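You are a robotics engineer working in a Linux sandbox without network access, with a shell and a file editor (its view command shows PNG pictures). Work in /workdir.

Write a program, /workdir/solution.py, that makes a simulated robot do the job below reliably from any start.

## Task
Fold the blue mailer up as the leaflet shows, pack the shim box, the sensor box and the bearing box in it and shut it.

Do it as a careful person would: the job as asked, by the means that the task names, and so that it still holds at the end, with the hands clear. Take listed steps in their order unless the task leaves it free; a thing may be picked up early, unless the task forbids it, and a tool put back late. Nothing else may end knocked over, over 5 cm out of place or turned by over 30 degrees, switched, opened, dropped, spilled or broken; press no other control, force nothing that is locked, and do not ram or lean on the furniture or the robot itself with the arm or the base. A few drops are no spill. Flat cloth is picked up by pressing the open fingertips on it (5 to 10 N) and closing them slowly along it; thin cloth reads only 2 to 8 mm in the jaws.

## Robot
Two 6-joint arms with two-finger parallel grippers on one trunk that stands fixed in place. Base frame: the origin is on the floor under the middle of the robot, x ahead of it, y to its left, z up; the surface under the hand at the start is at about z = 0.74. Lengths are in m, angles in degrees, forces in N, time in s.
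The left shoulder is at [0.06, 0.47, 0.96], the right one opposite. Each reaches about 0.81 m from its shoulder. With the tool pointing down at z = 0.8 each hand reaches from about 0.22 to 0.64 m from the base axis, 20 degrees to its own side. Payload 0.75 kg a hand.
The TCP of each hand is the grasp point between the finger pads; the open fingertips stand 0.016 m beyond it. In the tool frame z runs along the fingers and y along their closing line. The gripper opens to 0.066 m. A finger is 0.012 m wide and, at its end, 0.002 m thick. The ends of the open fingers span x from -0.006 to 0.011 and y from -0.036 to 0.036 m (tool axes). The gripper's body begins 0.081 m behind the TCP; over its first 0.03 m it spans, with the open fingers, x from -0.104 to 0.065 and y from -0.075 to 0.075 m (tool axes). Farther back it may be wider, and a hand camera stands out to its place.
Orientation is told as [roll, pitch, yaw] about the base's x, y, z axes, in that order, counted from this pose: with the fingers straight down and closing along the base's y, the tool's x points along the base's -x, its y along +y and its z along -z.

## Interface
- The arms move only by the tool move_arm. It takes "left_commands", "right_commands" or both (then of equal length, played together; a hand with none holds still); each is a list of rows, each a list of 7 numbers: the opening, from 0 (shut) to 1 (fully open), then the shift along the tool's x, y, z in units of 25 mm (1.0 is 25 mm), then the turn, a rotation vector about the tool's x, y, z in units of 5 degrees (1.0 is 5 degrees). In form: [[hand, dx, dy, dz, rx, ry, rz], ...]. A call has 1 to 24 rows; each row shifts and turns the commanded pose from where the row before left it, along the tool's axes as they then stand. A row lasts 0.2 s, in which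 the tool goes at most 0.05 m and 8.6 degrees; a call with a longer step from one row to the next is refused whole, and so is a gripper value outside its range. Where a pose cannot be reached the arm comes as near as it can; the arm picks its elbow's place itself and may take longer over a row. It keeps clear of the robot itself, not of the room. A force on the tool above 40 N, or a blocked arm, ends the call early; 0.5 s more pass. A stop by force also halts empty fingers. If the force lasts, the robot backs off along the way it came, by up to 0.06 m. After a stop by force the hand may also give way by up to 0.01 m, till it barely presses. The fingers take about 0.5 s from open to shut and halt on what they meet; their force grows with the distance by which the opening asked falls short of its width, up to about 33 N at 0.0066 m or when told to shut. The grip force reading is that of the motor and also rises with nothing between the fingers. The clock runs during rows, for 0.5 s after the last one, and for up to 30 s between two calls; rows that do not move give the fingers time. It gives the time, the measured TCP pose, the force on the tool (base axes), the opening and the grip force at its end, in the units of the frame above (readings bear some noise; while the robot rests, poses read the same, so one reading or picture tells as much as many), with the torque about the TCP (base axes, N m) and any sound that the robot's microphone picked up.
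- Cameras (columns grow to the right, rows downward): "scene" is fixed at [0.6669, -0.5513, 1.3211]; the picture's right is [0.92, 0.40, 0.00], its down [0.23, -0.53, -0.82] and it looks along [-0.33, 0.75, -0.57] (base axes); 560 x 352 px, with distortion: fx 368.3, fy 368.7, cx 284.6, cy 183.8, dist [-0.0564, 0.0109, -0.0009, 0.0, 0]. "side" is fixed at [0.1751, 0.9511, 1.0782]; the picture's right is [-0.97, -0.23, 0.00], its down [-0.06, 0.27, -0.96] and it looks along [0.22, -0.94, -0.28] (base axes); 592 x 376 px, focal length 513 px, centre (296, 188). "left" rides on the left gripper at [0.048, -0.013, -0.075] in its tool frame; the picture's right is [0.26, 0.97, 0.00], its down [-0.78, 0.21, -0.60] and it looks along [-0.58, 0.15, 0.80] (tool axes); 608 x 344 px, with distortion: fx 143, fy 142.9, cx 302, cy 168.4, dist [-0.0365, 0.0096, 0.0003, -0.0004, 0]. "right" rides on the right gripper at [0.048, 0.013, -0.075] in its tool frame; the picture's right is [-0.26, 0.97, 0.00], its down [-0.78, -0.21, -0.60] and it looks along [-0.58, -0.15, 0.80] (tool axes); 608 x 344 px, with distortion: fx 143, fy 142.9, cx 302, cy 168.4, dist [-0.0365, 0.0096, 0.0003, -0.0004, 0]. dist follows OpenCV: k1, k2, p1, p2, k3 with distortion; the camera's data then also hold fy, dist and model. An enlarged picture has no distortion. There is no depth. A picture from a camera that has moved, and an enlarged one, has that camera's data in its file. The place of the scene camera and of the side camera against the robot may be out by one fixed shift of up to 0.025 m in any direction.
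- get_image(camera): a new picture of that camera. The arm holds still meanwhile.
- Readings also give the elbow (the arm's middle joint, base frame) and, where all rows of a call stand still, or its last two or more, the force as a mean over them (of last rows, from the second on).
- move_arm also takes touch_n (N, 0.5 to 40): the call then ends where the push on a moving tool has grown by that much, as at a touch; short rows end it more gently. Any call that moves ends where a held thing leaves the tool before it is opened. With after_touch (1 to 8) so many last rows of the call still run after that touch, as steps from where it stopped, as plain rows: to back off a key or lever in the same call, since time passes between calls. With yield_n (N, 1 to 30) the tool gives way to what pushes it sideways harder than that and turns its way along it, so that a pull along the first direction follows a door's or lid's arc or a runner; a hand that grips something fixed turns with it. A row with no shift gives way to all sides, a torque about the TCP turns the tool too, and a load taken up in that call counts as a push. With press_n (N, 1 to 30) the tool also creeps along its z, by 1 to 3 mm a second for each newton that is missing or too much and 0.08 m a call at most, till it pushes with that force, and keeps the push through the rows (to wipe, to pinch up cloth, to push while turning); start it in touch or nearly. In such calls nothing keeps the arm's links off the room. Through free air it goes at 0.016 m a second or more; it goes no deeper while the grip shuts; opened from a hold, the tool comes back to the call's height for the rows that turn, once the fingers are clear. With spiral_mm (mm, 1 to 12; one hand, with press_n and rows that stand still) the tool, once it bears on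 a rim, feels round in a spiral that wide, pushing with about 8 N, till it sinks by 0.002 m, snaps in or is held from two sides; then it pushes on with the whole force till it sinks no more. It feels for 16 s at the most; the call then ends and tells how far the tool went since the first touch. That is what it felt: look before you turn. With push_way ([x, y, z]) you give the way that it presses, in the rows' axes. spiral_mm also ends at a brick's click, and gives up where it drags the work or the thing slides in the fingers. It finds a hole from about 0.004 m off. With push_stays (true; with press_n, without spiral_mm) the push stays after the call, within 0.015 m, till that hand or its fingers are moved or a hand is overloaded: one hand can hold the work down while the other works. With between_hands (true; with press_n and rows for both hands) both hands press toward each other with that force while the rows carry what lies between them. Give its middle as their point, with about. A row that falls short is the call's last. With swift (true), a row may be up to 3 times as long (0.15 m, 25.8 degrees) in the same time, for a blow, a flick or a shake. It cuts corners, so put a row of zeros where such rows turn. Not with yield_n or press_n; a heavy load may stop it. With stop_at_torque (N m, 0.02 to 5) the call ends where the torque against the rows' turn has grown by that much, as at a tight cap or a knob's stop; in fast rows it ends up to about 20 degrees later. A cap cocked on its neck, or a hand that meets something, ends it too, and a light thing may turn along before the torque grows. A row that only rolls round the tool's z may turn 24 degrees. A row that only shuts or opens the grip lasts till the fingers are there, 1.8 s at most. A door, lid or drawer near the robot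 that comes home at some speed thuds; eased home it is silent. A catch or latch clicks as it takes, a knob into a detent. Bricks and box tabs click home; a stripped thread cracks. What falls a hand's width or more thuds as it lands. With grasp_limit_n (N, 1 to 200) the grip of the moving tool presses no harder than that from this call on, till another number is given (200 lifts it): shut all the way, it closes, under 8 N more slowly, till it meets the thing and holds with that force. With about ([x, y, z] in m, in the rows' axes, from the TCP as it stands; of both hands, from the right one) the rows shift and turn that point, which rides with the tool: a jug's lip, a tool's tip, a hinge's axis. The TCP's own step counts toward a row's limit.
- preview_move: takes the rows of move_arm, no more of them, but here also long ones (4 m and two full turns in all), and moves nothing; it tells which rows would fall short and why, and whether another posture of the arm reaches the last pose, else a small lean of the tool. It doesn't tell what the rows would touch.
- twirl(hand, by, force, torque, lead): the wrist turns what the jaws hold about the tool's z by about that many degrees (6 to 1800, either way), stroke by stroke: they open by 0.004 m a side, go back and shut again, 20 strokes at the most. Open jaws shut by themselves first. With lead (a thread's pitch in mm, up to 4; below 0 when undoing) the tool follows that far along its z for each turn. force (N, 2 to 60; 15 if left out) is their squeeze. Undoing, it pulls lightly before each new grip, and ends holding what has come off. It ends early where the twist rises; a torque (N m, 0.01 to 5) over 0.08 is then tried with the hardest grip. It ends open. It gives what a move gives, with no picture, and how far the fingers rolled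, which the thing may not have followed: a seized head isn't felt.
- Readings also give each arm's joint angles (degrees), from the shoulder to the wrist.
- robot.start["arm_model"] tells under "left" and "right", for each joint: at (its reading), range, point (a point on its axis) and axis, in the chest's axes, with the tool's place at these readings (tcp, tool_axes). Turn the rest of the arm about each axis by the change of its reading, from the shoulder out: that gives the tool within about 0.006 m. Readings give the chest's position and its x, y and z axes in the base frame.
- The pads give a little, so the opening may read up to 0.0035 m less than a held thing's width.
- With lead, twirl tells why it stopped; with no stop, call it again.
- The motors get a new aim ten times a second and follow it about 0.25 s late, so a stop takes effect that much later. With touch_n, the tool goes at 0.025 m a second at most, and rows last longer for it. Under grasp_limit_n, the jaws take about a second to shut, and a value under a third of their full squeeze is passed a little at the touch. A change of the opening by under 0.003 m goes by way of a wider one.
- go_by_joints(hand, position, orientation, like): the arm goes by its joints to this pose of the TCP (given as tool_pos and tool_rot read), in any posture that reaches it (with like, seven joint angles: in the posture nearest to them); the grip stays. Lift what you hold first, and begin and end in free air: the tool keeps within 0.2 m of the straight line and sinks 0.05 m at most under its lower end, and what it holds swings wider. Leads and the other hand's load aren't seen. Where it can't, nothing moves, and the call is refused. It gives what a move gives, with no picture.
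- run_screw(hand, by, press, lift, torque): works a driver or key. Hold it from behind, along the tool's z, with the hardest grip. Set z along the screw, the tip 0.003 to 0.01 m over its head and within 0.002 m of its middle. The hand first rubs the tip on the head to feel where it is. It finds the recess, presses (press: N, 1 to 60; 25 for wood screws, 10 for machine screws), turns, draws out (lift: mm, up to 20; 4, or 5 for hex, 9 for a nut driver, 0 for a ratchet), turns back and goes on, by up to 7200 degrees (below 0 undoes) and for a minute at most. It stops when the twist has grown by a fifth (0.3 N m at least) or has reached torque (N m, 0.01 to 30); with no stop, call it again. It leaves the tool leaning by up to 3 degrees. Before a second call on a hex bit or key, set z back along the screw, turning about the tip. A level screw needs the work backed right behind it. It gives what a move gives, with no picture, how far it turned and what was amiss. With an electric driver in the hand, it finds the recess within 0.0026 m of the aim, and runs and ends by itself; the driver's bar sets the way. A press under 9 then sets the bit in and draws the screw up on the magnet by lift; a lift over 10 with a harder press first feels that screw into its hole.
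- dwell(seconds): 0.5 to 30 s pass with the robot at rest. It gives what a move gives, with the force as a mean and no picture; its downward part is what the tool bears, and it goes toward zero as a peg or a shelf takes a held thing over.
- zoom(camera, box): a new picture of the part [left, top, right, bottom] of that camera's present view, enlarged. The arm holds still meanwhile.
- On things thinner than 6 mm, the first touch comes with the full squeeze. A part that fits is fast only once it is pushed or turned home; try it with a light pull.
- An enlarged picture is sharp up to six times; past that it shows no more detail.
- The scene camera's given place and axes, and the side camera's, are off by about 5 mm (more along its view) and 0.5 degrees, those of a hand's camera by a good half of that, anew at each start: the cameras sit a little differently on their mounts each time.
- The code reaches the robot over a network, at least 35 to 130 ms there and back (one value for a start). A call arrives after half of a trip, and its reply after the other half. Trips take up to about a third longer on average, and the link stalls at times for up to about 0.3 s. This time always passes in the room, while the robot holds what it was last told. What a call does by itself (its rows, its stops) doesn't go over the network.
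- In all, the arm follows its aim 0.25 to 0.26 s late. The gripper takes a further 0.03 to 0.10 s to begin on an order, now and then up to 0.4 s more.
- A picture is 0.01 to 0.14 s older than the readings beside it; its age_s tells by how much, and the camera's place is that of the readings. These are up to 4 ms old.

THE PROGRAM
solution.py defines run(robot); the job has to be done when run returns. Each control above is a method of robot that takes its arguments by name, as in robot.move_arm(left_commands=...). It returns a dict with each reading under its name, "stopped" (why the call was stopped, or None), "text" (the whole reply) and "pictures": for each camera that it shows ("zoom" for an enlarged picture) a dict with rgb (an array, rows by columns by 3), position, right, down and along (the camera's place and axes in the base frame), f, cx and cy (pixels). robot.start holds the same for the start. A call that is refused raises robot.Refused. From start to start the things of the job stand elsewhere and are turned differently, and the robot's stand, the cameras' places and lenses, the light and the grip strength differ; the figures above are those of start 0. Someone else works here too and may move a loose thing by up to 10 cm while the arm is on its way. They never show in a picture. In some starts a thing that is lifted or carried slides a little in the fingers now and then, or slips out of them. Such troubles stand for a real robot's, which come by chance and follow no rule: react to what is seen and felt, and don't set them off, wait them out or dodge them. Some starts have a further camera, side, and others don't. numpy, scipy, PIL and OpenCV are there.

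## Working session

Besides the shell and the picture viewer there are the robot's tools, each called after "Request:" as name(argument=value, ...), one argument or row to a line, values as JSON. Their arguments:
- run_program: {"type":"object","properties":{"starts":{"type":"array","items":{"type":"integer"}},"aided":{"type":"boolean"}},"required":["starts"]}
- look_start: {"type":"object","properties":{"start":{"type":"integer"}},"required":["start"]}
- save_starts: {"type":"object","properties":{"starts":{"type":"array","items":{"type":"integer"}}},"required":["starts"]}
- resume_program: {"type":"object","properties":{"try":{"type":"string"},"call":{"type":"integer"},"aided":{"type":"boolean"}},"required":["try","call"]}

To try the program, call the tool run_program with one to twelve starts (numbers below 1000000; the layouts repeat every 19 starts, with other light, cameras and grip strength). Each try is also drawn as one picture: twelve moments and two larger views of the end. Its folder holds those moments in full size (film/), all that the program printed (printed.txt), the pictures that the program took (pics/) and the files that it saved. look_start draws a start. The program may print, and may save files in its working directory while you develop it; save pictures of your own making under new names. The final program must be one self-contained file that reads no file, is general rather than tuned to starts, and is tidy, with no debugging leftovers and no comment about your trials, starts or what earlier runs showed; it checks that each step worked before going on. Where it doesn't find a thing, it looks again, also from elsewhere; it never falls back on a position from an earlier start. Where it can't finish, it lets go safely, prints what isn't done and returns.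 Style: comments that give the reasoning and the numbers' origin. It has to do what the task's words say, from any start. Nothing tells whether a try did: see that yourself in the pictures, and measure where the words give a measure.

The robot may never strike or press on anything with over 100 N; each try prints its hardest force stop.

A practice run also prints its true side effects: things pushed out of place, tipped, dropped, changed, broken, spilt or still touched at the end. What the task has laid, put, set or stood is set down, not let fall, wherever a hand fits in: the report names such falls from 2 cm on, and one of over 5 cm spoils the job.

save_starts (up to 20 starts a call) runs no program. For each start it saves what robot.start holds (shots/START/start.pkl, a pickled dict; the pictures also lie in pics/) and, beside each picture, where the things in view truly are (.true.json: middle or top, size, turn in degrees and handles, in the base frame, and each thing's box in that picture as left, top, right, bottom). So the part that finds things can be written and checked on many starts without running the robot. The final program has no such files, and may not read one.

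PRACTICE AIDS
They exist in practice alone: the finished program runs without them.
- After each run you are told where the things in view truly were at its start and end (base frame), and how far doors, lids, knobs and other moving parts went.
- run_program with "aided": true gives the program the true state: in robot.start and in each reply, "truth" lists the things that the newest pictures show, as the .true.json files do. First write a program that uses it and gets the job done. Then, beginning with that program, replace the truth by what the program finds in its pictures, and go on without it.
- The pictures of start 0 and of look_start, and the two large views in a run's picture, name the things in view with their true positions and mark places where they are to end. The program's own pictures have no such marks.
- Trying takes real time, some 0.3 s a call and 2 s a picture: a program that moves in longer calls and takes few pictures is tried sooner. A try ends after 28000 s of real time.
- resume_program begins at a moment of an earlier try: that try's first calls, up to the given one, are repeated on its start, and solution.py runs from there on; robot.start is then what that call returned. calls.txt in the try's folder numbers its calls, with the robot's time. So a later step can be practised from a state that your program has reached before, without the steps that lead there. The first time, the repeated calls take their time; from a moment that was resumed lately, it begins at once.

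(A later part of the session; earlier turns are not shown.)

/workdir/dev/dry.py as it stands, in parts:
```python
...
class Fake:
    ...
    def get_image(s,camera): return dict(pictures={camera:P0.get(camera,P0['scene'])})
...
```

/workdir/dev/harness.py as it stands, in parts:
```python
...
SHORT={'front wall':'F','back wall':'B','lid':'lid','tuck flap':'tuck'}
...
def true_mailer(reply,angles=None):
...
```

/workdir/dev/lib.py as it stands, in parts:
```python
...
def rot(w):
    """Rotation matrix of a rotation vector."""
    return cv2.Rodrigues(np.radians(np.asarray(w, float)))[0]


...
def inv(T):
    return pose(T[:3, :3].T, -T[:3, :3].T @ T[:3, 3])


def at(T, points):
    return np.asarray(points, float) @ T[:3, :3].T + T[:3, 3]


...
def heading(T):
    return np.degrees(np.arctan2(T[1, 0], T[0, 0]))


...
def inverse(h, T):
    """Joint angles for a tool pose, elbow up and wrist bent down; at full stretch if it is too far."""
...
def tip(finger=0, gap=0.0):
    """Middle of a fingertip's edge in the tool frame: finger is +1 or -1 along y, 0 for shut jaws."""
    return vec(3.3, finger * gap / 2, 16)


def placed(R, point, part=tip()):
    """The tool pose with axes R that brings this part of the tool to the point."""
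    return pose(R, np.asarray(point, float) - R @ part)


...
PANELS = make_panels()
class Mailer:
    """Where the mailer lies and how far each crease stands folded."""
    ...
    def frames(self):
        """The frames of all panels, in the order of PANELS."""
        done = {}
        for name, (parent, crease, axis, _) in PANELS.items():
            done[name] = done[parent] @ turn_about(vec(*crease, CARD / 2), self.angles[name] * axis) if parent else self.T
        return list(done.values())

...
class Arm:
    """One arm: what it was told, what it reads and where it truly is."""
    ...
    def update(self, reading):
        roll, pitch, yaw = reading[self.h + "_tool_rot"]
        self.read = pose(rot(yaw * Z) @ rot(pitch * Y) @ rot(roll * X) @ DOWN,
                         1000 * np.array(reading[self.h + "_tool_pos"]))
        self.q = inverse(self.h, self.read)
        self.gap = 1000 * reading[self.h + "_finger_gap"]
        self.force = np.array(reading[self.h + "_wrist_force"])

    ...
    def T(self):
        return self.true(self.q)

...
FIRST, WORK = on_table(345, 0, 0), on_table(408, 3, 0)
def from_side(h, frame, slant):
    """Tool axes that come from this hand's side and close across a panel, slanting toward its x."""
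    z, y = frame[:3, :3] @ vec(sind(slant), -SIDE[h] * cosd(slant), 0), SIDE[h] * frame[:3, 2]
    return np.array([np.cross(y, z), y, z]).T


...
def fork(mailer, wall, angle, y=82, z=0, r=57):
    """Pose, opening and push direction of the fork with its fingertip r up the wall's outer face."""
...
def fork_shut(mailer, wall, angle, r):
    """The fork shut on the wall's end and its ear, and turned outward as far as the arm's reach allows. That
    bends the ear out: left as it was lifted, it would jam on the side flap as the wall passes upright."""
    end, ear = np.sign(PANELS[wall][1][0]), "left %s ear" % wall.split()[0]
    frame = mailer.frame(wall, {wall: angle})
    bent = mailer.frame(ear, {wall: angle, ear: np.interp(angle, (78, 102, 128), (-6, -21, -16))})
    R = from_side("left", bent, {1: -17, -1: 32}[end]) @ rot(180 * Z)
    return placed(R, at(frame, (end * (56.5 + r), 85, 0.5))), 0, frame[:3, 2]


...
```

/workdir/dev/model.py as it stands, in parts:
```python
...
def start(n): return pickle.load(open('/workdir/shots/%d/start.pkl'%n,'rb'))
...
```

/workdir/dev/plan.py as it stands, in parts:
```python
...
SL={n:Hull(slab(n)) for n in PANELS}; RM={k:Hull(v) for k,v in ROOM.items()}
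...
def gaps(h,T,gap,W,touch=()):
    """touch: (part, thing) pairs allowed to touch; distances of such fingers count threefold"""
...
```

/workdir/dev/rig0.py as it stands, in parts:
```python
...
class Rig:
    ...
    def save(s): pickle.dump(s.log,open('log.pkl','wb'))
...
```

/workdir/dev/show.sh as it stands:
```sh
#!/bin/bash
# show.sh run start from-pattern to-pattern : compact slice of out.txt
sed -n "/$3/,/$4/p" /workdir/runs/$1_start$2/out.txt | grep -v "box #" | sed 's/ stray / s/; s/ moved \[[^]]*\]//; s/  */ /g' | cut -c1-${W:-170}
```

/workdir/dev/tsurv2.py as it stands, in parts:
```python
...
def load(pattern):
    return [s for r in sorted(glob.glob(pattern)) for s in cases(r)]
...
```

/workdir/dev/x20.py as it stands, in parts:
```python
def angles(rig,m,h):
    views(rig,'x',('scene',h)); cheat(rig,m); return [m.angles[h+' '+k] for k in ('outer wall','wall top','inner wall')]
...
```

```bash
cd /workdir; for s in 59 68; do echo == $s; W=150 dev/show.sh 084 $s "STAGE the back wall raised" "STAGE the back wall upright"; W=150 dev/show.sh 084 $s "STAGE the left wall latched" "END"; done
```

```text
== 59
STAGE the back wall raised (0) #28 t35 at(238,35,0)
 picked gap 66.0 #36 t44 l[71 307 225] e[-1 0 -4] r[159 -444 28] e[-1 0 0] M(242,35,0 y0 t0) Lbe=0
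 picked gap 45.1 #50 t62 l[222 231 27] e[2 -1 2] r[72 -376 221] e[0 1 -1] M(242,35,0 y0 t0) B=0 lid=0 Lbe=0
 set gap 45.1 #53 t67 l[232 404 4] e[0 1 0] r[72 -375 221] e[0 1 -1] M(242,35,0 y0 t0) Lbe=0
 brought #62 t84 l[95 113 52] e[0 0 2] r[96 -114 56] e[-1 0 -1] M(344,3,1 y1 t0) B=0 Lbe=0
 seen #65 s0.03 met 628 err [0.3 0.2 0. ] 
 seen #67 s0.01 met 167 err [-0.1 0.7 0. ] 
 lifted #74 t110 l[93 116 30] e[0 0 0] r[-18 -146 141] e[-2 -3 -1] M(344,3,1 y0 t0) B=0 lid=0 Lbe=12
 up #92 t142 l[54 89 53] e[10 0 5] r[5 -7 3] e[1 3 1] M(344,-1,0 y-1 t0) B=96 lid=1 Lbe=15
 seen #96 s0.02 met 182 err [ 0.3 -0.1 0. ] Lbe14:-14
 seen #102 s0.03 met 531 err [0.4 0.6 0. ] Lbe14:-14
STAGE the back wall upright (0) #102 t160 at(409,3,1)
STAGE the left wall latched (0) #332 t611 at(414,8,0)
 seen #341 s0.02 met 204 err [-0.6 0.3 -0. ] 
 end 1 #341 t620 l[-36 203 147] e[2 -2 3] r[2 -64 5] e[0 0 0] M(418,9,0 y1 t0) F=86 B=86 Lin=0
 held 32 #355 t643 l[1 230 45] e[-2 -2 -2] r[2 -64 5] e[0 1 0] M(418,7,0 y1 t0) F=86 B=85 Lout=0 Ltop=15 Lin=22
 seen #358 s0.01 met 81 err [-0.7 0.7 0.1] 
 end 9 #358 t645 l[1 217 108] e[0 0 1] r[2 -64 5] e[0 1 0] M(418,7,0 y1 t0) F=86 B=85 Ltop=1 Lin=7
 held 32 #372 t666 l[-1 226 45] e[0 3 -2] r[2 -64 5] e[0 1 1] M(418,7,0 y1 t0) F=86 B=85 Lout=3 Ltop=16 Lin=23
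 seen #375 s0.01 met 95 err [-0. 0.3 0. ] 
 end 15 #375 t668 l[-1 213 108] e[0 0 1] r[2 -64 5] e[0 1 0] M(418,7,0 y1 t0) F=86 B=85 Ltop=4 Lin=9
 held #382 t687 l[-3 57 114] e[3 3 0] r[1 -64 5] e[0 1 0] M(418,7,0 y1 t0) Lout=91 Ltop=21 Lin=26
 seen #385 s0.04 met 211 err [0.1 0.5 0.2] Ltop9:-5 Lin12:+5
 roll gap 33 #389 t707 l[0 70 72] e[0 -2 -1] r[2 -64 5] e[0 1 0] M(418,7,0 y1 t0) F=85 Lout=91 Ltop=84 Lin=22
 roll gap 25 #390 t710 l[2 70 25] e[-2 0 -6] r[2 -64 5] e[0 1 0] M(418,7,0 y1 t0) F=85 B=85 Lout=89 Ltop=94 Lin=70
 roll gap 12 #391 t712 l[0 84 24] e[-1 2 -8] r[2 -64 4] e[-1 2 1] M(419,7,0 y1 t0) F=85 B=85 Lout=90 Ltop=69 Lin=109
 down gap 10 #393 t715 l[0 85 22] e[0 -1 -5] r[2 -64 5] e[-1 2 1] M(419,7,0 y1 t0) F=85 B=85 Lout=90 Ltop=76 Lin=104
 [401] TEXT heard: click, click
 pressed #402 t726 l[-1 90 78] e[0 0 0] r[2 -64 5] e[-1 2 1] M(419,7,0 y1 t0) F=85 Lout=90 Ltop=81 Lin=99
 seen #410 s0.03 met 484 err [0.1 1.2 0.2] Ltop81:-9 Lin98:+5
STAGE the right wall latched (0) #410 t736 at(414,6,1)
 seen #419 s0.03 met 215 err [ 0.4 2.9 -0.1] Ltop81:-9 Lin98:+5
 end 0 #419 t746 l[-2 68 4] e[0 0 0] r[-34 -199 151] e[-2 0 -1] M(419,6,0 y1 t0) F=85 B=85 Rtop=0 Rin=0
 held 32 #434 t770 l[-2 67 4] e[0 -1 0] r[1 -227 48] e[-2 0 -4] M(420,7,0 y1 t0) F=85 B=85 Rout=0 Rtop=17 Rin=21
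 seen #437 s0.01 met 97 err [ 0.8 2.4 -0.1] Ltop81:-9 Lin98:+5 Rin6:+4
 end 13 #437 t772 l[-2 67 4] e[0 -1 0] r[0 -214 113] e[0 0 -1] M(420,7,0 y1 t0) F=85 B=85 Rtop=3 Rin=6
 held #444 t791 l[-2 67 4] e[0 -1 0] r[-2 -51 114] e[4 -6 0] M(420,7,0 y1 t0) Rout=91 Rtop=28 Rin=23
 seen #447 s0.05 met 253 err [2.1 2.3 0.1] Ltop81:-9 Lin98:+5 Rtop14:-11 Rin10:+8
 roll gap 34 #451 t811 l[-2 67 4] e[0 -1 0] r[4 -66 72] e[-2 1 -1] M(420,7,0 y1 t0) Rout=91 Rtop=83 Rin=23
 roll gap 28 #452 t814 l[-2 67 4] e[0 -1 0] r[4 -68 22] e[-2 1 -3] M(420,8,0 y1 t0) F=85 Rout=90 Rtop=94 Rin=69
 roll gap 11 #453 t816 l[-2 67 4] e[-1 -2 0] r[2 -85 21] e[-3 1 -5] M(421,9,0 y2 t0) F=85 Rout=90 Rtop=70 Rin=110
 [455] TEXT heard: click, click
 down gap 10 #455 t819 l[-2 67 4] e[-1 -2 0] r[2 -85 19] e[0 0 -4] M(421,9,0 y2 t0) F=85 Rout=90 Rtop=80 Rin=100
 seen #464 s0.04 met 496 err [-0.1 1.7 0.4] Ltop81:-9 Lin98:+5 Rtop80:-11 Rin99:+5
DONE
END t833 M(421,9,0 y2 t0) Lwing=1 Rwing=1 | all: {'F': 85, 'B': 85, 'lid': -16, 'tuck': -1, 'Lfe': 90, 'Lbe': 90, 'Lout': 90, 'Ltop': 81, 'Lin': 98, '
== 68
STAGE the back wall raised (0) #28 t34 at(290,51,-3)
 picked gap 51.7 #42 t46 l[146 275 28] e[1 1 2] r[44 -388 224] e[-1 0 -3] M(292,50,0 y-3 t0) B=0 lid=0 Lbe=0
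 set gap 51.7 #48 t53 l[131 394 6] e[-1 2 -1] r[44 -388 225] e[-1 0 -3] M(292,50,0 y-3 t0) Lbe=0
 picked gap 49.3 #59 t67 l[2 290 222] e[3 -1 -2] r[-15 -304 29] e[1 0 2] M(292,50,0 y-3 t0) Lbe=0
 set gap 49.3 #62 t72 l[2 290 222] e[3 -1 -2] r[20 -432 5] e[1 1 0] M(292,50,0 y-3 t0) Lbe=0
 brought #71 t88 l[52 144 51] e[-1 0 2] r[52 -156 55] e[-1 1 -1] M(343,2,1 y-1 t0) Lbe=0
 seen #74 s0.03 met 610 err [-0.4 0.2 -0.1] 
 seen #76 s0.02 met 164 err [-0.4 0.8 -0.1] 
 lifted #83 t114 l[90 124 29] e[1 -4 -1] r[-20 -149 140] e[-1 0 0] M(343,1,1 y-1 t0) B=0 lid=0 Lbe=10
 up #101 t145 l[52 87 52] e[12 0 6] r[4 -9 4] e[1 3 0] M(343,-1,0 y-3 t0) B=99 lid=0 Lbe=14
 seen #105 s0.03 met 171 err [0.2 0.2 0.1] Lbe13:-12
 seen #111 s0.03 met 519 err [-0.4 0.6 -0.2] Lbe13:-12
STAGE the back wall upright (0) #111 t163 at(405,7,-1)
STAGE the left wall latched (0) #338 t597 at(407,10,-4)
 seen #347 s0.03 met 211 err [-1.3 0.2 -0.1] 
 end 1 #347 t606 l[-36 200 150] e[1 -2 0] r[-1 -67 4] e[0 0 0] M(410,9,0 y-5 t0) F=86 B=85 Lin=0
 held 32 #361 t628 l[2 230 44] e[-3 -2 -3] r[-1 -66 3] e[0 2 1] M(410,7,0 y-5 t0) F=86 B=85 Lout=0 Ltop=15 Lin=22
 seen #364 s0.01 met 82 err [-0.8 2. -0.1] 
 end 6 #364 t631 l[3 217 108] e[0 0 0] r[-1 -66 3] e[0 2 1] M(410,7,0 y-5 t0) F=86 B=85 Ltop=-1 Lin=7
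 held 32 #377 t647 l[0 225 43] e[-2 5 -2] r[-1 -66 3] e[0 2 1] M(411,7,0 y-6 t0) F=86 B=85 Lout=2 Ltop=14 Lin=26
 seen #380 s0.02 met 82 err [-0.7 2.4 0. ] 
 end 10 #380 t649 l[0 213 109] e[0 -2 -1] r[-1 -66 3] e[0 2 1] M(411,7,0 y-6 t0) F=86 B=85 Ltop=0 Lin=9
 held 19 #393 t664 l[-2 233 26] e[-1 5 -1] r[-1 -66 4] e[0 2 0] M(411,6,0 y-6 t0) F=86 B=85 Lout=1 Ltop=9 Lin=20
 seen #396 s0.01 met 61 err [-0.4 1.9 0.1] 
 end 12 #396 t667 l[2 220 90] e[-4 0 1] r[-1 -66 4] e[0 2 0] M(411,6,0 y-6 t0) F=86 B=85 Ltop=1 Lin=9
 held #403 t685 l[-2 57 118] e[2 4 -4] r[-1 -66 4] e[0 2 0] M(411,6,0 y-6 t0) Lout=91 Ltop=18 Lin=26
 seen #406 s0.06 met 212 err [-0.3 1.8 0.5] Ltop6:-6 Lin12:+4
 roll gap 34 #410 t704 l[-1 70 72] e[0 -1 -1] r[-1 -66 4] e[0 2 0] M(411,6,0 y-6 t0) F=86 Lout=91 Ltop=82 Lin=23
 roll gap 27 #411 t707 l[2 69 26] e[-3 2 -7] r[-1 -66 4] e[0 2 0] M(411,6,0 y-6 t0) F=86 B=86 Lout=90 Ltop=98 Lin=64
 roll gap 12 #412 t709 l[0 85 25] e[-1 2 -9] r[-1 -66 4] e[0 2 0] M(411,6,0 y-6 t0) F=86 B=86 Lout=90 Ltop=69 Lin=110
 [414] TEXT heard: click, click
 down gap 10 #414 t712 l[-1 85 21] e[1 0 -2] r[-1 -66 4] e[0 2 0] M(411,6,0 y-6 t0) F=86 B=86 Lout=90 Ltop=81 Lin=100
 seen #423 s0.04 met 484 err [-0.9 0.8 0.2] Ltop80:-8 Lin99:+4
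STAGE the right wall latched (0) #423 t726 at(409,9,-5)
 seen #432 s0.04 met 207 err [-0.6 0.2 0.1] Ltop80:-8 Lin99:+4
 end 0 #432 t734 l[-3 66 4] e[0 0 0] r[-34 -199 149] e[0 1 1] M(411,5,0 y-6 t0) F=86 B=86 Rin=0
 held 32 #445 t753 l[-3 66 3] e[0 -1 1] r[-6 -220 45] e[6 -10 -4] M(411,6,0 y-6 t0) F=86 B=86 Rout=0 Rtop=0 Rin=0
 seen #448 s0.03 met 104 err [-0.4 0. 0.2] Ltop81:-8 Lin99:+4
 end 0 #448 t756 l[-3 66 3] e[0 -1 1] r[-6 -207 111] e[0 1 -1] M(411,6,0 y-6 t0) F=86 B=86 Rtop=0 Rin=0
 held 32 #462 t776 l[-3 66 3] e[0 -3 1] r[1 -229 45] e[-3 1 -3] M(412,8,0 y-5 t0) F=86 B=86 Rout=0 Rtop=16 Rin=21
 seen #465 s0.02 met 101 err [-0.5 -0.3 -0.1] Ltop81:-8 Lin99:+4
 end 10 #465 t778 l[-3 66 3] e[0 -2 1] r[1 -214 110] e[0 -1 0] M(412,8,0 y-5 t0) F=86 B=86 Rtop=3 Rin=6
 held #473 t797 l[-3 66 3] e[0 -2 1] r[-3 -54 113] e[2 -5 1] M(412,8,0 y-5 t0) Rout=91 Rtop=26 Rin=24
 seen #476 s0.05 met 251 err [-0.6 -0.1 0.1] Ltop81:-8 Lin99:+4 Rtop12:-6 Rin11:+6
 roll gap 34 #480 t817 l[-3 65 3] e[0 -2 1] r[0 -69 71] e[0 1 0] M(412,8,0 y-5 t0) Rout=90 Rtop=86 Rin=20
 roll gap 27 #481 t819 l[-3 66 3] e[0 -2 1] r[3 -69 26] e[-3 -1 -7] M(412,8,0 y-5 t0) F=86 Rout=90 Rtop=97 Rin=65
 roll gap 10 #482 t821 l[-3 65 3] e[0 -3 1] r[-2 -85 20] e[0 -1 -4] M(413,9,0 y-5 t0) F=86 Rout=90 Rtop=70 Rin=110
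 [484] TEXT heard: click, click
 down gap 10 #484 t824 l[-2 66 3] e[-1 -3 1] r[-2 -85 14] e[0 0 -1] M(413,9,0 y-5 t0) F=86 Rout=90 Rtop=80 Rin=100
 seen #493 s0.05 met 522 err [-1. 0.3 -0.1] Ltop81:-8 Lin99:+4 Rtop80:-10 Rin99:+5
DONE
END t838 M(413,9,0 y-5 t0) Lwing=1 Rwing=1 | all: {'F': 86, 'B': 86, 'lid': -14, 'tuck': -1, 'Lfe': 90, 'Lbe': 90, 'Lout': 90, 'Ltop': 81, 'Lin': 99, 
```

```bash
cd /workdir/dev; cat > t_fork.py <<'E'
import sys,pickle
src=open('/workdir/dev/lib.py').read()+open('/workdir/dev/harness.py').read()
exec(src)
def show(run,a,b):
    L=pickle.load(open('/workdir/runs/%s/log.pkl'%run,'rb'))
    for e in L:
        if 'truth' in e['r']: t=true_mailer(e['r'])
        if a<=e['n']<=b and 'arms' in e and e['name']!='get_image':
            arm=Arm.__new__(Arm); arm.__dict__.update(e['arms']['left']); arm.update(e['r'])
            I=inv(e['fix']@t.T); p=tip(1,arm.gap)
            print(e['n'],'tip',np.round(at(I@arm.T,p)).astype(int),'aim',np.round(at(I@arm.aim,tip(1,arm.aim_gap))).astype(int),'push',arm.push,'M',np.round(t.T[:2,3]),round(heading(t.T),1),{SHORT[k]:round(t.angles[k]) for k in ('back wall','left back ear','front wall','left front ear') if k in t.seen})
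if __name__=='__main__': show(sys.argv[1],int(sys.argv[2]),int(sys.argv[3]))
E
python3 t_fork.py 084_start64 80 98; echo;  python3 t_fork.py 084_start59 75 93; echo; python3 t_fork.py 084_start68 84 102
```

```text
80 tip [106 151   6] aim [103 152   5] push [0. 0. 0.] M [342.   5.] -0.8 {'B': 0, 'Lbe': 12}
81 tip [104 151   6] aim [103 152   5] push [0. 0. 0.] M [342.   5.] -0.8 {'B': 0, 'Lbe': 12}
82 tip [102 151   5] aim [103 152   5] push [0. 0. 0.] M [342.   5.] -0.8 {'B': 0, 'Lbe': 12}
83 tip [102 152   4] aim [103 152   5] push [0. 0. 0.] M [342.   5.] -0.8 {'B': 0, 'Lbe': 12}
84 tip [102 152   4] aim [103 152   5] push [0. 0. 0.] M [342.   5.] -0.7 {'B': 0, 'Lbe': 12, 'F': 0, 'Lfe': 0}
85 tip [102 152   4] aim [103 152   5] push [0. 0. 0.] M [342.   5.] -0.7 {'B': 0, 'Lbe': 12, 'F': 0, 'Lfe': 0}
86 tip [102 151   4] aim [103 151   5] push [0. 0. 0.] M [343.   6.] -0.8 {'B': 0, 'Lbe': 12, 'F': 0, 'Lfe': 0}
87 tip [102 151   4] aim [103 151   5] push [0. 0. 0.] M [343.   6.] -0.8 {'B': 0, 'Lbe': 12, 'F': 0, 'Lfe': 0}
88 tip [109 123   9] aim [107 123   6] push [0. 0. 0.] M [343.   6.] -0.8 {'B': 0, 'Lbe': 19, 'F': 0}
89 tip [112  99   6] aim [106  92   7] push [-0.  -1.5  0. ] M [342.   4.] -2.0 {'B': 2, 'Lbe': 30, 'F': 0, 'Lfe': 0}
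90 tip [113  98   8] aim [107  90  12] push [0. 0. 0.] M [343.   3.] -3.2 {'B': 4, 'Lbe': 27, 'F': 0, 'Lfe': 0}
91 tip [109  97  21] aim [104  90  24] push [-0.9  0.   2. ] M [343.   3.] -3.1 {'B': 16, 'Lbe': 48, 'F': 0, 'Lfe': 0}
92 tip [102  97  35] aim [96 89 37] push [-3.   0.1  3.6] M [343.   3.] -3.1 {'B': 31, 'Lbe': 56, 'F': 0}
93 tip [91 97 46] aim [87 89 45] push [-5.6  0.1  4.4] M [343.   3.] -3.3 {'B': 46, 'Lbe': 59, 'F': 0}
94 tip [76 92 53] aim [78 89 52] push [-7.4  0.2  3.6] M [343.   3.] -3.2 {'B': 57, 'Lbe': 96, 'F': 0}
95 tip [42 75 53] aim [67 88 56] push [-7.5  0.2  1.9] M [343.   3.] -3.2 {'B': 25, 'Lbe': 108, 'F': 0, 'Lfe': 0}
96 tip [47 79 55] aim [61 88 58] push [-3.1  0.1  0.3] M [343.   3.] -3.2 {'B': 19, 'Lbe': 103, 'F': 0, 'Lfe': 0}
97 tip [47 80 56] aim [61 88 58] push [-3.1  0.1  0.3] M [343.   3.] -3.2 {'B': 18, 'Lbe': 102, 'F': 0, 'Lfe': 0}
98 tip [91 90 45] aim [90 89 43] push [0. 0. 0.] M [343.   3.] -3.2 {'B': 10, 'Lbe': 95, 'F': 0, 'Lfe': 0}

75 tip [104 152   4] aim [103 151   5] push [0. 0. 0.] M [344.   3.] 0.5 {'B': 0, 'Lbe': 12}
76 tip [103 151   5] aim [103 151   5] push [0. 0. 0.] M [344.   3.] 0.5 {'B': 0, 'Lbe': 12}
77 tip [102 151   5] aim [103 151   5] push [0. 0. 0.] M [344.   3.] 0.5 {'B': 0, 'Lbe': 12}
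78 tip [103 152   5] aim [103 151   5] push [0. 0. 0.] M [344.   3.] 0.5 {'B': 0, 'Lbe': 12}
79 tip [104 152   5] aim [103 152   5] push [0. 0. 0.] M [344.   3.] 0.4 {'B': 0, 'Lbe': 12, 'F': 0, 'Lfe': 0}
80 tip [104 152   5] aim [103 152   5] push [0. 0. 0.] M [344.   3.] 0.4 {'B': 0, 'Lbe': 12, 'F': 0, 'Lfe': 0}
81 tip [104 152   5] aim [103 152   5] push [0. 0. 0.] M [344.   3.] 0.4 {'B': 0, 'Lbe': 12, 'F': 0, 'Lfe': 0}
82 tip [106 152   6] aim [104 152   5] push [0. 0. 0.] M [343.   2.] 0.4 {'B': 0, 'Lbe': 12, 'F': 0, 'Lfe': 0}
83 tip [108 125   6] aim [109 124   6] push [0. 0. 0.] M [343.   2.] 0.4 {'B': 0, 'Lbe': 16, 'F': 0, 'Lfe': 0}
84 tip [111  96   3] aim [109  91   7] push [ 0.  -1.5  0. ] M [343.   1.] 0.1 {'B': 1, 'Lbe': 29, 'F': 0, 'Lfe': 0}
85 tip [110  95   5] aim [110  88  12] push [0. 0. 0.] M [344.   0.] -1.0 {'B': 4, 'Lbe': 26, 'F': 0, 'Lfe': 0}
86 tip [107  95  20] aim [105  89  24] push [-1.4 -0.   2.9] M [345.  -0.] -1.3 {'B': 20, 'Lbe': 21, 'F': 0, 'Lfe': 0}
87 tip [100  95  34] aim [97 90 37] push [-3.4 -0.   4.1] M [345.  -0.] -1.5 {'B': 37, 'Lbe': 19, 'F': 0, 'Lfe': 0}
88 tip [90 95 44] aim [89 89 45] push [-5.5 -0.   4.3] M [345.  -0.] -1.5 {'B': 51, 'Lbe': 18, 'F': 0}
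89 tip [78 93 50] aim [79 89 52] push [-6.9 -0.   3.4] M [344.  -0.] -1.5 {'B': 67, 'Lbe': 16, 'F': 0}
90 tip [60 89 53] aim [69 89 56] push [-7.4 -0.   1.8] M [344.  -0.] -1.4 {'B': 89, 'Lbe': 15, 'F': 0, 'Lfe': 0}
91 tip [55 89 53] aim [63 88 58] push [-6.2 -0.   0.6] M [344.  -0.] -1.3 {'B': 95, 'Lbe': 15, 'F': 0, 'Lfe': 0}
92 tip [54 89 53] aim [63 89 58] push [-6.2 -0.   0.6] M [344.  -1.] -1.3 {'B': 96, 'Lbe': 15, 'F': 0, 'Lfe': 0}
93 tip [91 89 42] aim [93 89 43] push [0. 0. 0.] M [344.  -0.] -1.3 {'B': 53, 'Lbe': 14, 'F': 0, 'Lfe': 0}

84 tip [105 152   5] aim [103 152   5] push [0. 0. 0.] M [343.   1.] -1.2 {'B': 0, 'Lbe': 10}
85 tip [102 153   4] aim [103 152   5] push [0. 0. 0.] M [343.   1.] -1.2 {'B': 0, 'Lbe': 10}
86 tip [103 153   5] aim [103 152   5] push [0. 0. 0.] M [343.   1.] -1.2 {'B': 0, 'Lbe': 10}
87 tip [103 151   5] aim [103 152   5] push [0. 0. 0.] M [343.   1.] -1.2 {'B': 0, 'Lbe': 10}
88 tip [103 151   6] aim [103 152   5] push [0. 0. 0.] M [343.   1.] -1.2 {'B': 0, 'Lbe': 10, 'F': 0, 'Lfe': 0}
89 tip [103 151   6] aim [103 152   5] push [0. 0. 0.] M [343.   1.] -1.2 {'B': 0, 'Lbe': 10, 'F': 0, 'Lfe': 0}
90 tip [103 151   6] aim [103 152   5] push [0. 0. 0.] M [344.   1.] -1.1 {'B': 0, 'Lbe': 10, 'F': 0, 'Lfe': 0}
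91 tip [103 151   6] aim [103 152   5] push [0. 0. 0.] M [343.   1.] -1.2 {'B': 0, 'Lbe': 10, 'F': 0, 'Lfe': 0}
92 tip [108 126   4] aim [108 124   6] push [0. 0. 0.] M [343.   1.] -1.2 {'B': 0, 'Lbe': 14, 'F': 0}
93 tip [111  96   4] aim [108  91   7] push [-0.  -1.5  0. ] M [343.   1.] -1.5 {'B': 1, 'Lbe': 30, 'F': 0, 'Lfe': 0}
94 tip [111  96   7] aim [108  89  12] push [0. 0. 0.] M [344.  -1.] -2.9 {'B': 5, 'Lbe': 27, 'F': 0, 'Lfe': 0}
95 tip [109  97  19] aim [105  89  24] push [-1.1  0.   2.3] M [344.  -1.] -2.8 {'B': 18, 'Lbe': 22, 'F': 0, 'Lfe': 0}
96 tip [100  97  34] aim [97 89 37] push [-3.6  0.   4.3] M [344.  -1.] -3.0 {'B': 36, 'Lbe': 22, 'F': 0}
97 tip [91 95 43] aim [89 89 45] push [-6.1  0.1  4.7] M [343.  -1.] -2.9 {'B': 51, 'Lbe': 20, 'F': 0}
98 tip [75 93 50] aim [79 88 52] push [-7.8  0.1  3.8] M [343.  -1.] -2.9 {'B': 70, 'Lbe': 19, 'F': 0}
99 tip [59 90 51] aim [68 88 56] push [-7.7  0.1  1.9] M [343.  -1.] -2.9 {'B': 90, 'Lbe': 16, 'F': 0, 'Lfe': 0}
100 tip [53 90 51] aim [63 88 58] push [-6.4  0.1  0.6] M [343.  -1.] -2.8 {'B': 96, 'Lbe': 15, 'F': 0, 'Lfe': 0}
101 tip [52 87 52] aim [64 88 58] push [-6.4  0.1  0.6] M [343.  -1.] -2.6 {'B': 99, 'Lbe': 14, 'F': 0, 'Lfe': 0}
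102 tip [92 89 44] aim [93 88 43] push [0. 0. 0.] M [343.  -1.] -2.6 {'B': 53, 'Lbe': 13, 'F': 0}
```

```bash
cd /workdir; cat > solution.py <<'E'
import numpy as np
from PIL import Image
def run(robot):
    print({k:v for k,v in robot.start.items() if 'tool' in k or 'force' in k})
    for c in ('left','right','scene'):
        r=robot.get_image(camera=c)
        Image.fromarray(r['pictures'][c]['rgb']).save('my_%s.png'%c)
        print(c,[(t['name'][12:],t.get('now'),t['centre'],t.get('yaw')) for t in r['truth'] if t['name'] in('blue mailer','blue mailer back wall','blue mailer left back ear')])
E
```

```text
(no output)
```

Request:
resume_program(
  try="083_start68",
  call=100,
  aided=true,
)

```text
start 68: the program ran to its end; ended at 142 s after 3 calls; force stops 0; side effects: spares box is still touched; spares box left back ear is still touched; picture: runs/085_start68/film.png
truly, at the start (base frame, m): blue mailer middle [0.292, 0.05, 0.741], turned -93.0 degrees; shim box middle [0.455, 0.315, 0.748], turned -59.0 degrees; blue mailer inside top [0.296, 0.05, 0.743], turned -93.0 degrees; sensor box middle [0.325, 0.497, 0.748], turned 96.0 degrees; bearing box middle [0.261, -0.254, 0.748], turned -100.0 degrees; blue mailer right outer wall middle [0.285, -0.08, 0.741], turned to -0.0 degrees (shut 90.0, open 0.0); blue mailer right wall top middle [0.282, -0.119, 0.741], turned to 0.0 degrees (shut 90.0, open 0.0); blue mailer right front ear middle [0.194, -0.059, 0.741], turned to -0.0 degrees (shut 90.0, open 0.0); blue mailer right back ear middle [0.377, -0.07, 0.741], turned to 0.0 degrees (shut 90.0, open 0.0); blue mailer front wall middle [0.2, 0.056, 0.741], turned to -0.0 degrees (shut 90.0, open 0.0); blue mailer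 back wall middle [0.385, 0.045, 0.741], turned to -0.0 degrees (shut 90.0, open 0.0); blue mailer right inner wall middle [0.28, -0.158, 0.741], turned to 0.0 degrees (shut 90.0, open 0.0); blue mailer left inner wall middle [0.304, 0.259, 0.741], turned to 0.0 degrees (shut 90.0, open 0.0); blue mailer left wall top middle [0.302, 0.22, 0.741], turned to 0.0 degrees (shut 90.0, open 0.0); blue mailer left outer wall middle [0.3, 0.18, 0.741], turned to -0.0 degrees (shut 90.0, open 0.0); blue mailer right lid wing middle [0.469, -0.069, 0.741], turned to 0.0 degrees (shut 90.0, open 0.0)
truly, at the end (base frame, m): blue mailer middle [0.342, -0.006, 0.741], turned -91.0 degrees; shim box middle [0.447, 0.435, 0.748], turned -1.0 degrees; blue mailer inside top [0.346, -0.006, 0.743], turned -91.0 degrees; sensor box middle [0.325, 0.497, 0.748], turned 96.0 degrees; bearing box middle [0.285, -0.382, 0.748], turned 179.0 degrees; blue mailer left back ear middle [0.436, 0.103, 0.755], turned to 31.5 degrees (shut 90.0, open 0.0); blue mailer left lid wing middle [0.528, 0.098, 0.743], turned to 0.3 degrees (shut 90.0, open 0.0); blue mailer front wall middle [0.249, -0.004, 0.742], turned to 0.0 degrees (shut 90.0, open 0.0); blue mailer back wall middle [0.435, -0.008, 0.742], turned to 1.3 degrees (shut 90.0, open 0.0); blue mailer left outer wall middle [0.345, 0.124, 0.741], turned to 0.0 degrees (shut 90.0, open 0.0); blue mailer lid middle [0.526, -0.011, 0.743], turned to -1.4 degrees (shut 90.0, open 0.0); blue mailer right outer wall middle [0.339, -0.136, 0.741], turned to 0.0 degrees (shut 90.0, open 0.0); blue mailer left wall top middle [0.346, 0.164, 0.742], turned to 0.2 degrees (shut 90.0, open 0.0); blue mailer left front ear middle [0.253, 0.112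, 0.742], turned to 0.1 degrees (shut 90.0, open 0.0); blue mailer right front ear middle [0.247, -0.119, 0.742], turned to 0.0 degrees (shut 90.0, open 0.0); blue mailer right back ear middle [0.43, -0.123, 0.742], turned to 0.0 degrees (shut 90.0, open 0.0)
truly, parts that move: blue mailer right outer wall turns from 90 (shut) to 0 (open) degrees: -0 at the start, -0 to -0 on the way, 0 at the end; blue mailer right wall top turns from 90 (shut) to 0 (open) degrees: 0 at the start, 0 to 0.3 on the way, 0.3 at the end; blue mailer right front ear turns from 90 (shut) to 0 (open) degrees: -0 at the start, -0 to -0 on the way, 0 at the end; blue mailer right back ear turns from 90 (shut) to 0 (open) degrees: 0 at the start, 0 to 0 on the way, 0 at the end; blue mailer front wall turns from 90 (shut) to 0 (open) degrees: -0 at the start, -0 to -0 on the way, 0 at the end; blue mailer back wall turns from 90 (shut) to 0 (open) degrees: -0 at the start, -0 to 1.3 on the way, 1.3 at the end; blue mailer right inner wall turns from 90 (shut) to 0 (open) degrees: 0 at the start, 0 to 0 on the way, -0 at the end; blue mailer left inner wall turns from 90 (shut) to 0 (open) degrees: 0 at the start, 0 to 0 on the way, -0 at the end
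{'left_tool_pos': [0.4513, 0.0891, 0.7781], 'left_tool_rot': [-57.8, -2.6, -0.5], 'left_wrist_force': [-7.2, 7.7, 2.6], 'left_grip_force': 1.8, 'right_tool_pos': [0.3414, -0.0061, 0.7575], 'right_tool_rot': [-28.4, -2.2, 80.6], 'right_wrist_force': [1.7, 1.1, 13.8], 'right_grip_force': 24.8, "left joints allow a turn about the tool's z of": [120.0, -220.0]}
left [('', None, [0.342, -0.006, 0.741], -91.0), ('left back ear', 31.4, [0.436, 0.103, 0.755], None), ('back wall', 1.3, [0.435, -0.008, 0.742], None)]
right [('', None, [0.342, -0.006, 0.741], -91.0), ('left back ear', 31.5, [0.436, 0.103, 0.755], None), ('back wall', 1.3, [0.435, -0.008, 0.742], None)]
scene [('', None, [0.342, -0.006, 0.741], -91.0), ('left back ear', 31.5, [0.436, 0.103, 0.755], None), ('back wall', 1.3, [0.435, -0.008, 0.742], None)]
```

```bash
cd /workdir; sed -n 1,75p src/c_blank.py; sed -n 75,150p src/c_shape.py; cat dev/dry.py | head -80
```

```text
# ---------------------------------------------------------------- the flat blank

# The mailer's frame: origin on the table under the middle of its floor, x toward the lid, y to the
# left. Its left half's outline was measured in a rectified, enlarged picture.
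CARD = 3.0
HALF_OUTLINE = [
    (-129.5, 10.5), (-129.5, 90), (-127, 90), (-125.5, 117), (-111.5, 142.5), (-64.5, 142.5), (-60, 138),
    (-58, 138), (-58, 167), (-53.7, 167), (-51, 245), (51, 245), (53.7, 167), (58, 167), (58, 138), (60, 138),
    (64.5, 142.5), (111.5, 142.5), (125.5, 117), (127, 90), (129.5, 90), (129.5, 82.5), (131.5, 82.5),
    (132.7, 90), (137.6, 104), (148.8, 120), (163, 134), (178.5, 146.2), (210.5, 146.2), (232, 82.5),
    (239.3, 82.5), (239.3, 77.7), (283.5, 77.7), (292, 76), (299, 71.3), (303.8, 64), (305.5, 55.7)]
OUTLINE = np.array(HALF_OUTLINE + [(x, -y) for x, y in HALF_OUTLINE[::-1]])


def both_halves(points):
    return points + [(x, -y) for x, y in points[::-1]]


def make_panels():
    """Each panel's parent, a point on its crease, the axis about which it folds up and its outline."""
    panels = {
        "floor": (None, None, None, both_halves([(-56.5, 93.2), (56.5, 93.2)])),
        "front wall": ("floor", (-56.5, 0), Y, both_halves([(-129.5, 90), (-56.5, 90)])),
        "back wall": ("floor", (56.5, 0), -Y, both_halves([(56.5, 90), (129.5, 90)])),
        "lid": ("back wall", (129.5, 0), -Y, both_halves([(129.5, 82.5), (239.3, 82.5)])),
        "tuck flap": ("lid", (239.3, 0), -Y, both_halves(
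            [(239.3, 77.7), (283.5, 77.7), (292, 76), (299, 71.3), (303.8, 64), (305.5, 55.7)]))}
    ear = [(60, 90), (60, 138), (64.5, 142.5), (111.5, 142.5), (125.5, 117), (127, 90)]
    wing = [(131.5, 82.5), (132.7, 90), (137.6, 104), (148.8, 120), (163, 134), (178.5, 146.2), (210.5, 146.2),
            (232, 82.5)]
    for h, s in SIDE.items():
        for name, parent, crease, points in (
                ("front ear", "front wall", 90, [(-x, y) for x, y in ear[::-1]]),
                ("back ear", "back wall", 90, ear),
                ("lid wing", "lid", 82.2, wing),
                ("outer wall", "floor", 93.2, [(-58, 93.2), (-58, 166.2), (58, 166.2), (58, 93.2)]),
                ("wall top", h + " outer wall", 166.2, [(-53.7, 166.2), (-53.7, 173.1), (53.7, 173.1), (53.7, 166.2)]),
                ("inner wall", h + " wall top", 173.1, [(-53.7, 173.1), (-51, 245), (51, 245), (53.7, 173.1)])):
            panels[h + " " + name] = (parent, (0, s * crease), s * X, [(x, s * y) for x, y in points][::s])
    return panels


PANELS = make_panels()


class Mailer:
    """Where the mailer lies and how far each crease stands folded."""

    def __init__(self, T):
        self.T = T
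        self.angles = dict.fromkeys(list(PANELS)[1:], 0.0)
        self.latched = set()            # the sides whose tabs have clicked

    def frame(self, name, bent={}):
        """Takes a point of the flat blank to where this panel has it, with these creases bent anew."""
        parent, crease, axis, _ = PANELS[name]
        if parent is None:
            return self.T
        return self.frame(parent, bent) @ turn_about(vec(*crease, CARD / 2), bent.get(name, self.angles[name]) * axis)

    def frames(self):
        """The frames of all panels, in the order of PANELS."""
        done = {}
        for name, (parent, crease, axis, _) in PANELS.items():
            done[name] = done[parent] @ turn_about(vec(*crease, CARD / 2), self.angles[name] * axis) if parent else self.T
        return list(done.values())

    def tool(self, h, toward, tilt, yaw, roll=0):
        """Tool axes against the mailer, given for the left hand and mirrored for the right."""
        s = SIDE[h]
        return self.T[:3, :3] @ tilted(s * toward, tilt, s * yaw) @ rot(s * roll * Z)


def outline_samples():
    ok = view.within(px, 6) & (at(inv(T), points)[:, 2] > 25) & ~((abs(flat[:, 1]) > 244) & (abs(abs(flat[:, 0]) - 30) < 13))
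    for beyond in (2, 4):
        i, j = np.int32(np.round(np.where(ok[:, None], px + beyond * n, 0))).T
        ok &= covered[j, i] == 0
    panel, flat, px, n = panel[ok], flat[ok], px[ok], n[ok]
    steps = np.arange(-reach - 5, reach + 5.1, 0.5)
    r, _, b = view.sample(px[:, None] + steps[:, None] * n[:, None])
    blue, allowed = blueness(r, b), np.zeros(r.shape, bool)
    allowed[:, 10:-8] = (np.maximum(blue[:, :-18], blue[:, 5:-13]) > 0.1) & (blue[:, 17:-1] < 0.02) & (r[:, 14:-4] > 70)
    offset, ok = steepest(r, allowed, steps, reach, 15)
    return panel[ok], flat[ok], (px + offset[:, None] * n)[ok], n[ok]


def fit_mailer(views, mailer, spread, unsure=()):
    """Bring the mailer's pose and creases into line with the pictures: first by the overlap of its silhouette
    with the blue, then by the edges. spread tells how far off x, y, the heading and each crease may be.
    Returns the new mailer, the share of its silhouette that lies on something else than card, and the
    number of edge points that it meets within a pixel."""
    known = vec(*mailer.angles.values())

    def shaped(x):
        new = Mailer(on_table(*(mailer.T[:2, 3] + x[:2]), heading(mailer.T) + x[2]))
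        new.angles = dict(zip(mailer.angles, known + x[3:len(spread)]))
        return new
    evidence = [card_evidence(view, 2) for view in views]

    def overlap(x):
        frames = shaped(x).frames()
        return sum(cv2.sumElems(e * silhouette(view, SLABS.values(), frames, 2))[0] for view, e in zip(views, evidence)) \
            - 15 * np.abs(x / spread).sum()
    x = np.zeros(len(spread))
    for _ in range(1 + bool(unsure)):
        x, _ = climb(overlap, x, np.minimum(spread, 12) * (spread > 2.5), 2)
        # A crease that may not have done what it was meant to is tried all the way round.
        for k in (list(mailer.angles).index(name) for name in unsure):
            axis = np.eye(len(x))[3 + k]
            x = max([x] + [x + (a - known[k] - x[3 + k]) * axis for a in range(-20, 121, 10)], key=overlap)
    # Each camera may be 0.7 mm and 0.2 degrees from where the arm's readings put it.
    x, spread_all = np.r_[x, np.zeros(6 * len(views))], np.r_[spread, np.tile(np.repeat([0.7, 0.2], 3), len(views))]

    def cameras(x):
        return [view.T @ nudge(off) for view, off in zip(views, x[len(spread):].reshape(-1, 6))]
    for reach in (8, 5, 3, 2):
        frames = shaped(x).frames()
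        edges = [outline_edges(view, frames, T, reach) for view, T in zip(views, cameras(x))]

        def errors(x):
            frames = np.array(shaped(x).frames())
            return np.concatenate([
                ((view.project((frames[k, :3, :3] @ flat[..., None])[..., 0] + frames[k, :3, 3], T) - seen) * n).sum(1)
                for view, T, (k, flat, seen, n) in zip(views, cameras(x), edges)])
        x, _ = refine(errors, x, spread_all, max(0.6, reach / 3), 2)
    frames = shaped(x).frames()
    seen = np.concatenate([e[silhouette(view, SLABS.values(), frames, 2, T) > 0] for view, e, T in zip(views, evidence, cameras(x))])
    return shaped(x), -seen[seen < 0].sum() / max(np.abs(seen).sum(), 1), (np.abs(errors(x)) < 1).sum()


# Length, width and height of each box, and how its chroma differs from the table's (medians of scene
# and hand pictures; the table's own chroma varies by 0.03 within a picture).
BOXES = {"shim box": ((90, 52, 16), (0, -0.55)),
         "sensor box": ((100, 46, 17), (-0.16, 0.28)),
         "bearing box": ((75, 50, 16), (-0.48, 0.02))}


def box_slab(name, margin=0):
    length, width, height = BOXES[name][0]
    return Slab(both_halves([(-length / 2 - margin, width / 2 + margin), (length / 2 + margin, width / 2 + margin)]), height)


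def tones(rgb):
    """Red and blue against green, and green itself, as logarithms: so brightness and colour cast only add."""
    r, g, b = np.moveaxis(np.log(np.float32(rgb) + 6), -1, 0)
    return np.stack([r - g, b - g, g], -1)


def box_evidence(view, name):
# dry run of solution.py with ideal arms: catches reach errors, python errors and clashes with table/plate/other arm
import sys,os,pickle,glob; sys.path.insert(0,'/workdir/dev')
import plan; from plan import *
os.makedirs('/tmp/dry',exist_ok=True); os.chdir('/tmp/dry')
G={'__name__':'x'}; exec(compile(open('/workdir/solution.py').read(),'solution.py','exec'),G)
N=int(sys.argv[1]) if len(sys.argv)>1 else 1
if G['CK']:
    last=dict(pickle.load(open(G['CK'],'rb'))['last'],text='')
else: last=start(N)
P0=pickle.load(open(G['CK'],'rb'))['start0'] if G['CK'] else last['pictures']
def dense(P): return np.vstack([P[:,None]*(1-t)+P[None]*t for t in (0,.15,.3,.5)]).reshape(-1,3)
class Fake:
    Refused=RuntimeError; start=last; rig=None; t=0; seen={}
    def reply(s):
        r=dict(last,stopped=None,text='',clock=s.t)
        for h,a in s.rig.arms.items():
            T=forward(h,a.q_aim); R=T[:3,:3]@DOWN.T
            r[h+'_tool_pos']=list(T[:3,3]/1000); r[h+'_tool_rot']=list(np.degrees([np.arctan2(R[2,1],R[2,2]),-np.arcsin(R[2,0]),np.arctan2(R[1,0],R[0,0])])); r[h+'_finger_gap']=max(a.aim_gap,2)/1000
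        return r
    def move_arm(s,**k): s.t+=.5+.2*len(k.get('left_commands',k.get('right_commands'))); return s.reply()
    def dwell(s,seconds): s.t+=seconds; return s.reply()
    def go_by_joints(s,**k): return s.reply()
    def get_image(s,camera): return dict(pictures={camera:P0.get(camera,P0['scene'])})
    def zoom(s,camera,box): return dict(pictures={'zoom':P0['scene']})
fake=Fake(); b=G['begin']
def begin(*a):
    r,st=b(*a); fake.rig=r; return r,st
G['begin']=begin; row=G['Arm'].row; worst={}; cnt=[0]
def spy(a,T,gap,push):
    o=row(a,T,gap,push); cnt[0]+=1
    if cnt[0]%3==0:
        f=sys._getframe(); ls=[]; free=False
        while f:
            if f.f_code.co_name=='move' and f.f_code.co_filename=='solution.py': free=f.f_locals['free']
            if f.f_code.co_filename=='solution.py' and f.f_code.co_name not in('move','travel','hold','let_up','settle','run'): ls.append('%s:%d'%(f.f_code.co_name,f.f_lineno))
            f=f.f_back
        other=fake.rig[OTHER[a.h]]; W={k:RM[k] for k in('table','plate')}; W.update({'o_'+k:v for k,v in arm(other.h,other.aim,other.aim_gap).items()})
        found=[(d,x+'/'+y) for d,x,y in gaps(a.h,T,gap,W) if not(y=='table' and x[0] in 'tf' and x!='fore') and d<(4 if y=='table' else 12)]
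        m=G['TR']['m']
        if free and m is not None:
            ang={G['SHORT'][k]:v for k,v in m.angles.items()}; F=frames(ang)
            found+=[(d,x+'/'+y) for d,x,y in gaps(a.h,T,gap,{n:SL[n].at(m.T@F[n]) for n in SL}) if d<(-2 if x[:3]=='tip' else 4)]
        if not any(l.startswith(('pack','park','find_box')) for l in ls): LOW.extend(p for H in arm(a.h,T,gap).values() if H.lo[2]<766 for p in dense(H.P) if p[2]<764)
        if slack(a.h,T)<5: found.append((slack(a.h,T),'slack'))
        for d,w in found: k=(ls[0],a.h,w); worst[k]=min(worst.get(k,99),d)
    return o
_cf=G['catch_flap']; G['catch_flap']=lambda rig,m,h:(_cf(rig,m,h),m.angles.update({h+' inner wall':13}))
for f in ('roll_flap','lift_ear'): G[f]=(lambda g:lambda *a,**k:g(*a,**k) or True)(G[f])
G['holds']=lambda *a:True; G['has_left']=lambda *a:False
G['DRY']=True; G['glance']=lambda *a,**k:True; G['calibrate']=lambda rig,b:true_blank(N)
TT=true_things(N); BX={k:on_table(*1000*np.array(TT[k]['centre'][:2]),TT[k]['yaw']) for k in G['BOXES']}
G['spot_box']=lambda v,name,z=0,near=None:(BX[name] if near is None else near,1)
G['checkpoint']=G['note_box']=G['boxes_now']=lambda *a,**k:None
_ob=G['overbend']; G['overbend']=lambda rig,m,w,a:(_ob(rig,m,w,a),m.angles.update({w:84}),setattr(m,'T',on_table(*map(float,os.environ.get('AT','425,0,0').split(','))) if w[0]=='f' else m.T))
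LOW=[]
G['Arm'].row=spy; G['run'](fake)
out=open('out.txt').read() if G['_out'] else ''
if 'Traceback' in out: print(out[out.index('Traceback'):][-700:])
print(*[l for l in out.split('\n') if 'MISHAP' in l or 'DONE' in l or os.environ.get('V') and 'STAGE' in l],sep='\n'); np.save('/tmp/dry/low.npy',np.array(LOW))
by={}
for (l,h,w),v in worst.items(): by.setdefault(l+' '+h[0],[]).append((v,w))
print('dry: %.0f s'%fake.t,'; '.join(k+' '+','.join('%s %.0f'%(w,v) for v,w in sorted(x)[:3]) for k,x in by.items()))
```

```bash
cd /workdir/dev; cat > t_slot.py <<'E'
import plan; from plan import *
np.set_printoptions(precision=0,suppress=True)
def slot(m,wall,a,bend,slant,gap=9,y=104,r=48):
    end,ear=np.sign(PANELS[wall][1][0]),"left %s ear"%wall.split()[0]
    frame=m.frame(ear,{wall:a,ear:bend})
    return placed(from_side("left",frame,-end*slant)@rot(180*Z),at(frame,(end*(56.5+r),y,-0.5)),tip(1,gap))
def rep(T,gap,m,wall,a):
    g=sorted((d,x+'/'+y) for d,x,y in gaps('left',T,gap,{k:RM[k] for k in('table','plate')}) if not x.startswith('tip'))
    ang={'B':53 if wall[0]=='f' else a,'F':a if wall[0]=='f' else 0}; F=frames(ang)
    g2=sorted((d,x+'/'+y) for d,x,y in gaps('left',T,gap,{n:SL[n].at(m.T@F[n]) for n in ('Lwing','lid','Lout','Lin')}) if not x.startswith('tip'))
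    return ' '.join('%s %.0f'%(w,d) for d,w in g[:3]+g2[:2])+' q %s'%inverse('left',T)
for wall,m in (('back wall',Mailer(FIRST)),('front wall',Mailer(WORK))):
    print(wall,'old')
    for a in (0,12,25,40,60,82):
        T,gap,_=fork(m,wall,a,z=5*(a==0)); print('  ',a,rep(T,gap,m,wall,a))
    print(wall,'new')
    for a,bend,slant in ((0,44,0),(12,42,3),(25,35,8),(40,26,14),(60,18,18),(82,12,20)) if wall[0]=='b' else ((0,44,0),(12,42,4),(25,35,12),(40,26,22),(60,18,30),(82,12,32)):
        T=slot(m,wall,a,bend,slant); print('  ',a,rep(T,9,m,wall,a))
E
python3 t_slot.py
```

```text
back wall old
   0 f+1/table 6 rail/table 11 f+1/Lwing 9 f+1/lid 16 q [ 28.  49.  91.  90.  50. -42.]
   12 rail/table 8 f+1/table 10 f+1/Lwing 5 f+1/lid 14 q [ 27.  49.  93.  95.  54. -53.]
   25 rail/table 5 f+1/table 14 f+1/Lwing -0 f+1/lid 12 q [ 26.  51.  93.  96.  63. -72.]
   40 rail/table 14 f+1/table 21 f+1/Lwing 1 f+1/lid 11 q [ 25.  51.  93.  93.  69. -88.]
   60 f+1/Lwing 3 f+1/lid 11 q [  26.   48.  100.   96.   70. -112.]
   82 f+1/Lwing 4 f+1/lid 11 q [  28.   44.  109.  102.   65. -139.]
back wall newTraceback (most recent call last):
  File "/workdir/dev/t_slot.py", line 18, in <module>
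    T=slot(m,wall,a,bend,slant); print('  ',a,rep(T,9,m,wall,a))
  File "/workdir/dev/t_slot.py", line 4, in slot
    end,ear=np.sign(PANELS[wall][1][0]),"left %s ear"%wall.split()[0]
                    ~~~~~~^^^^^^
KeyError: 'back wall'
```

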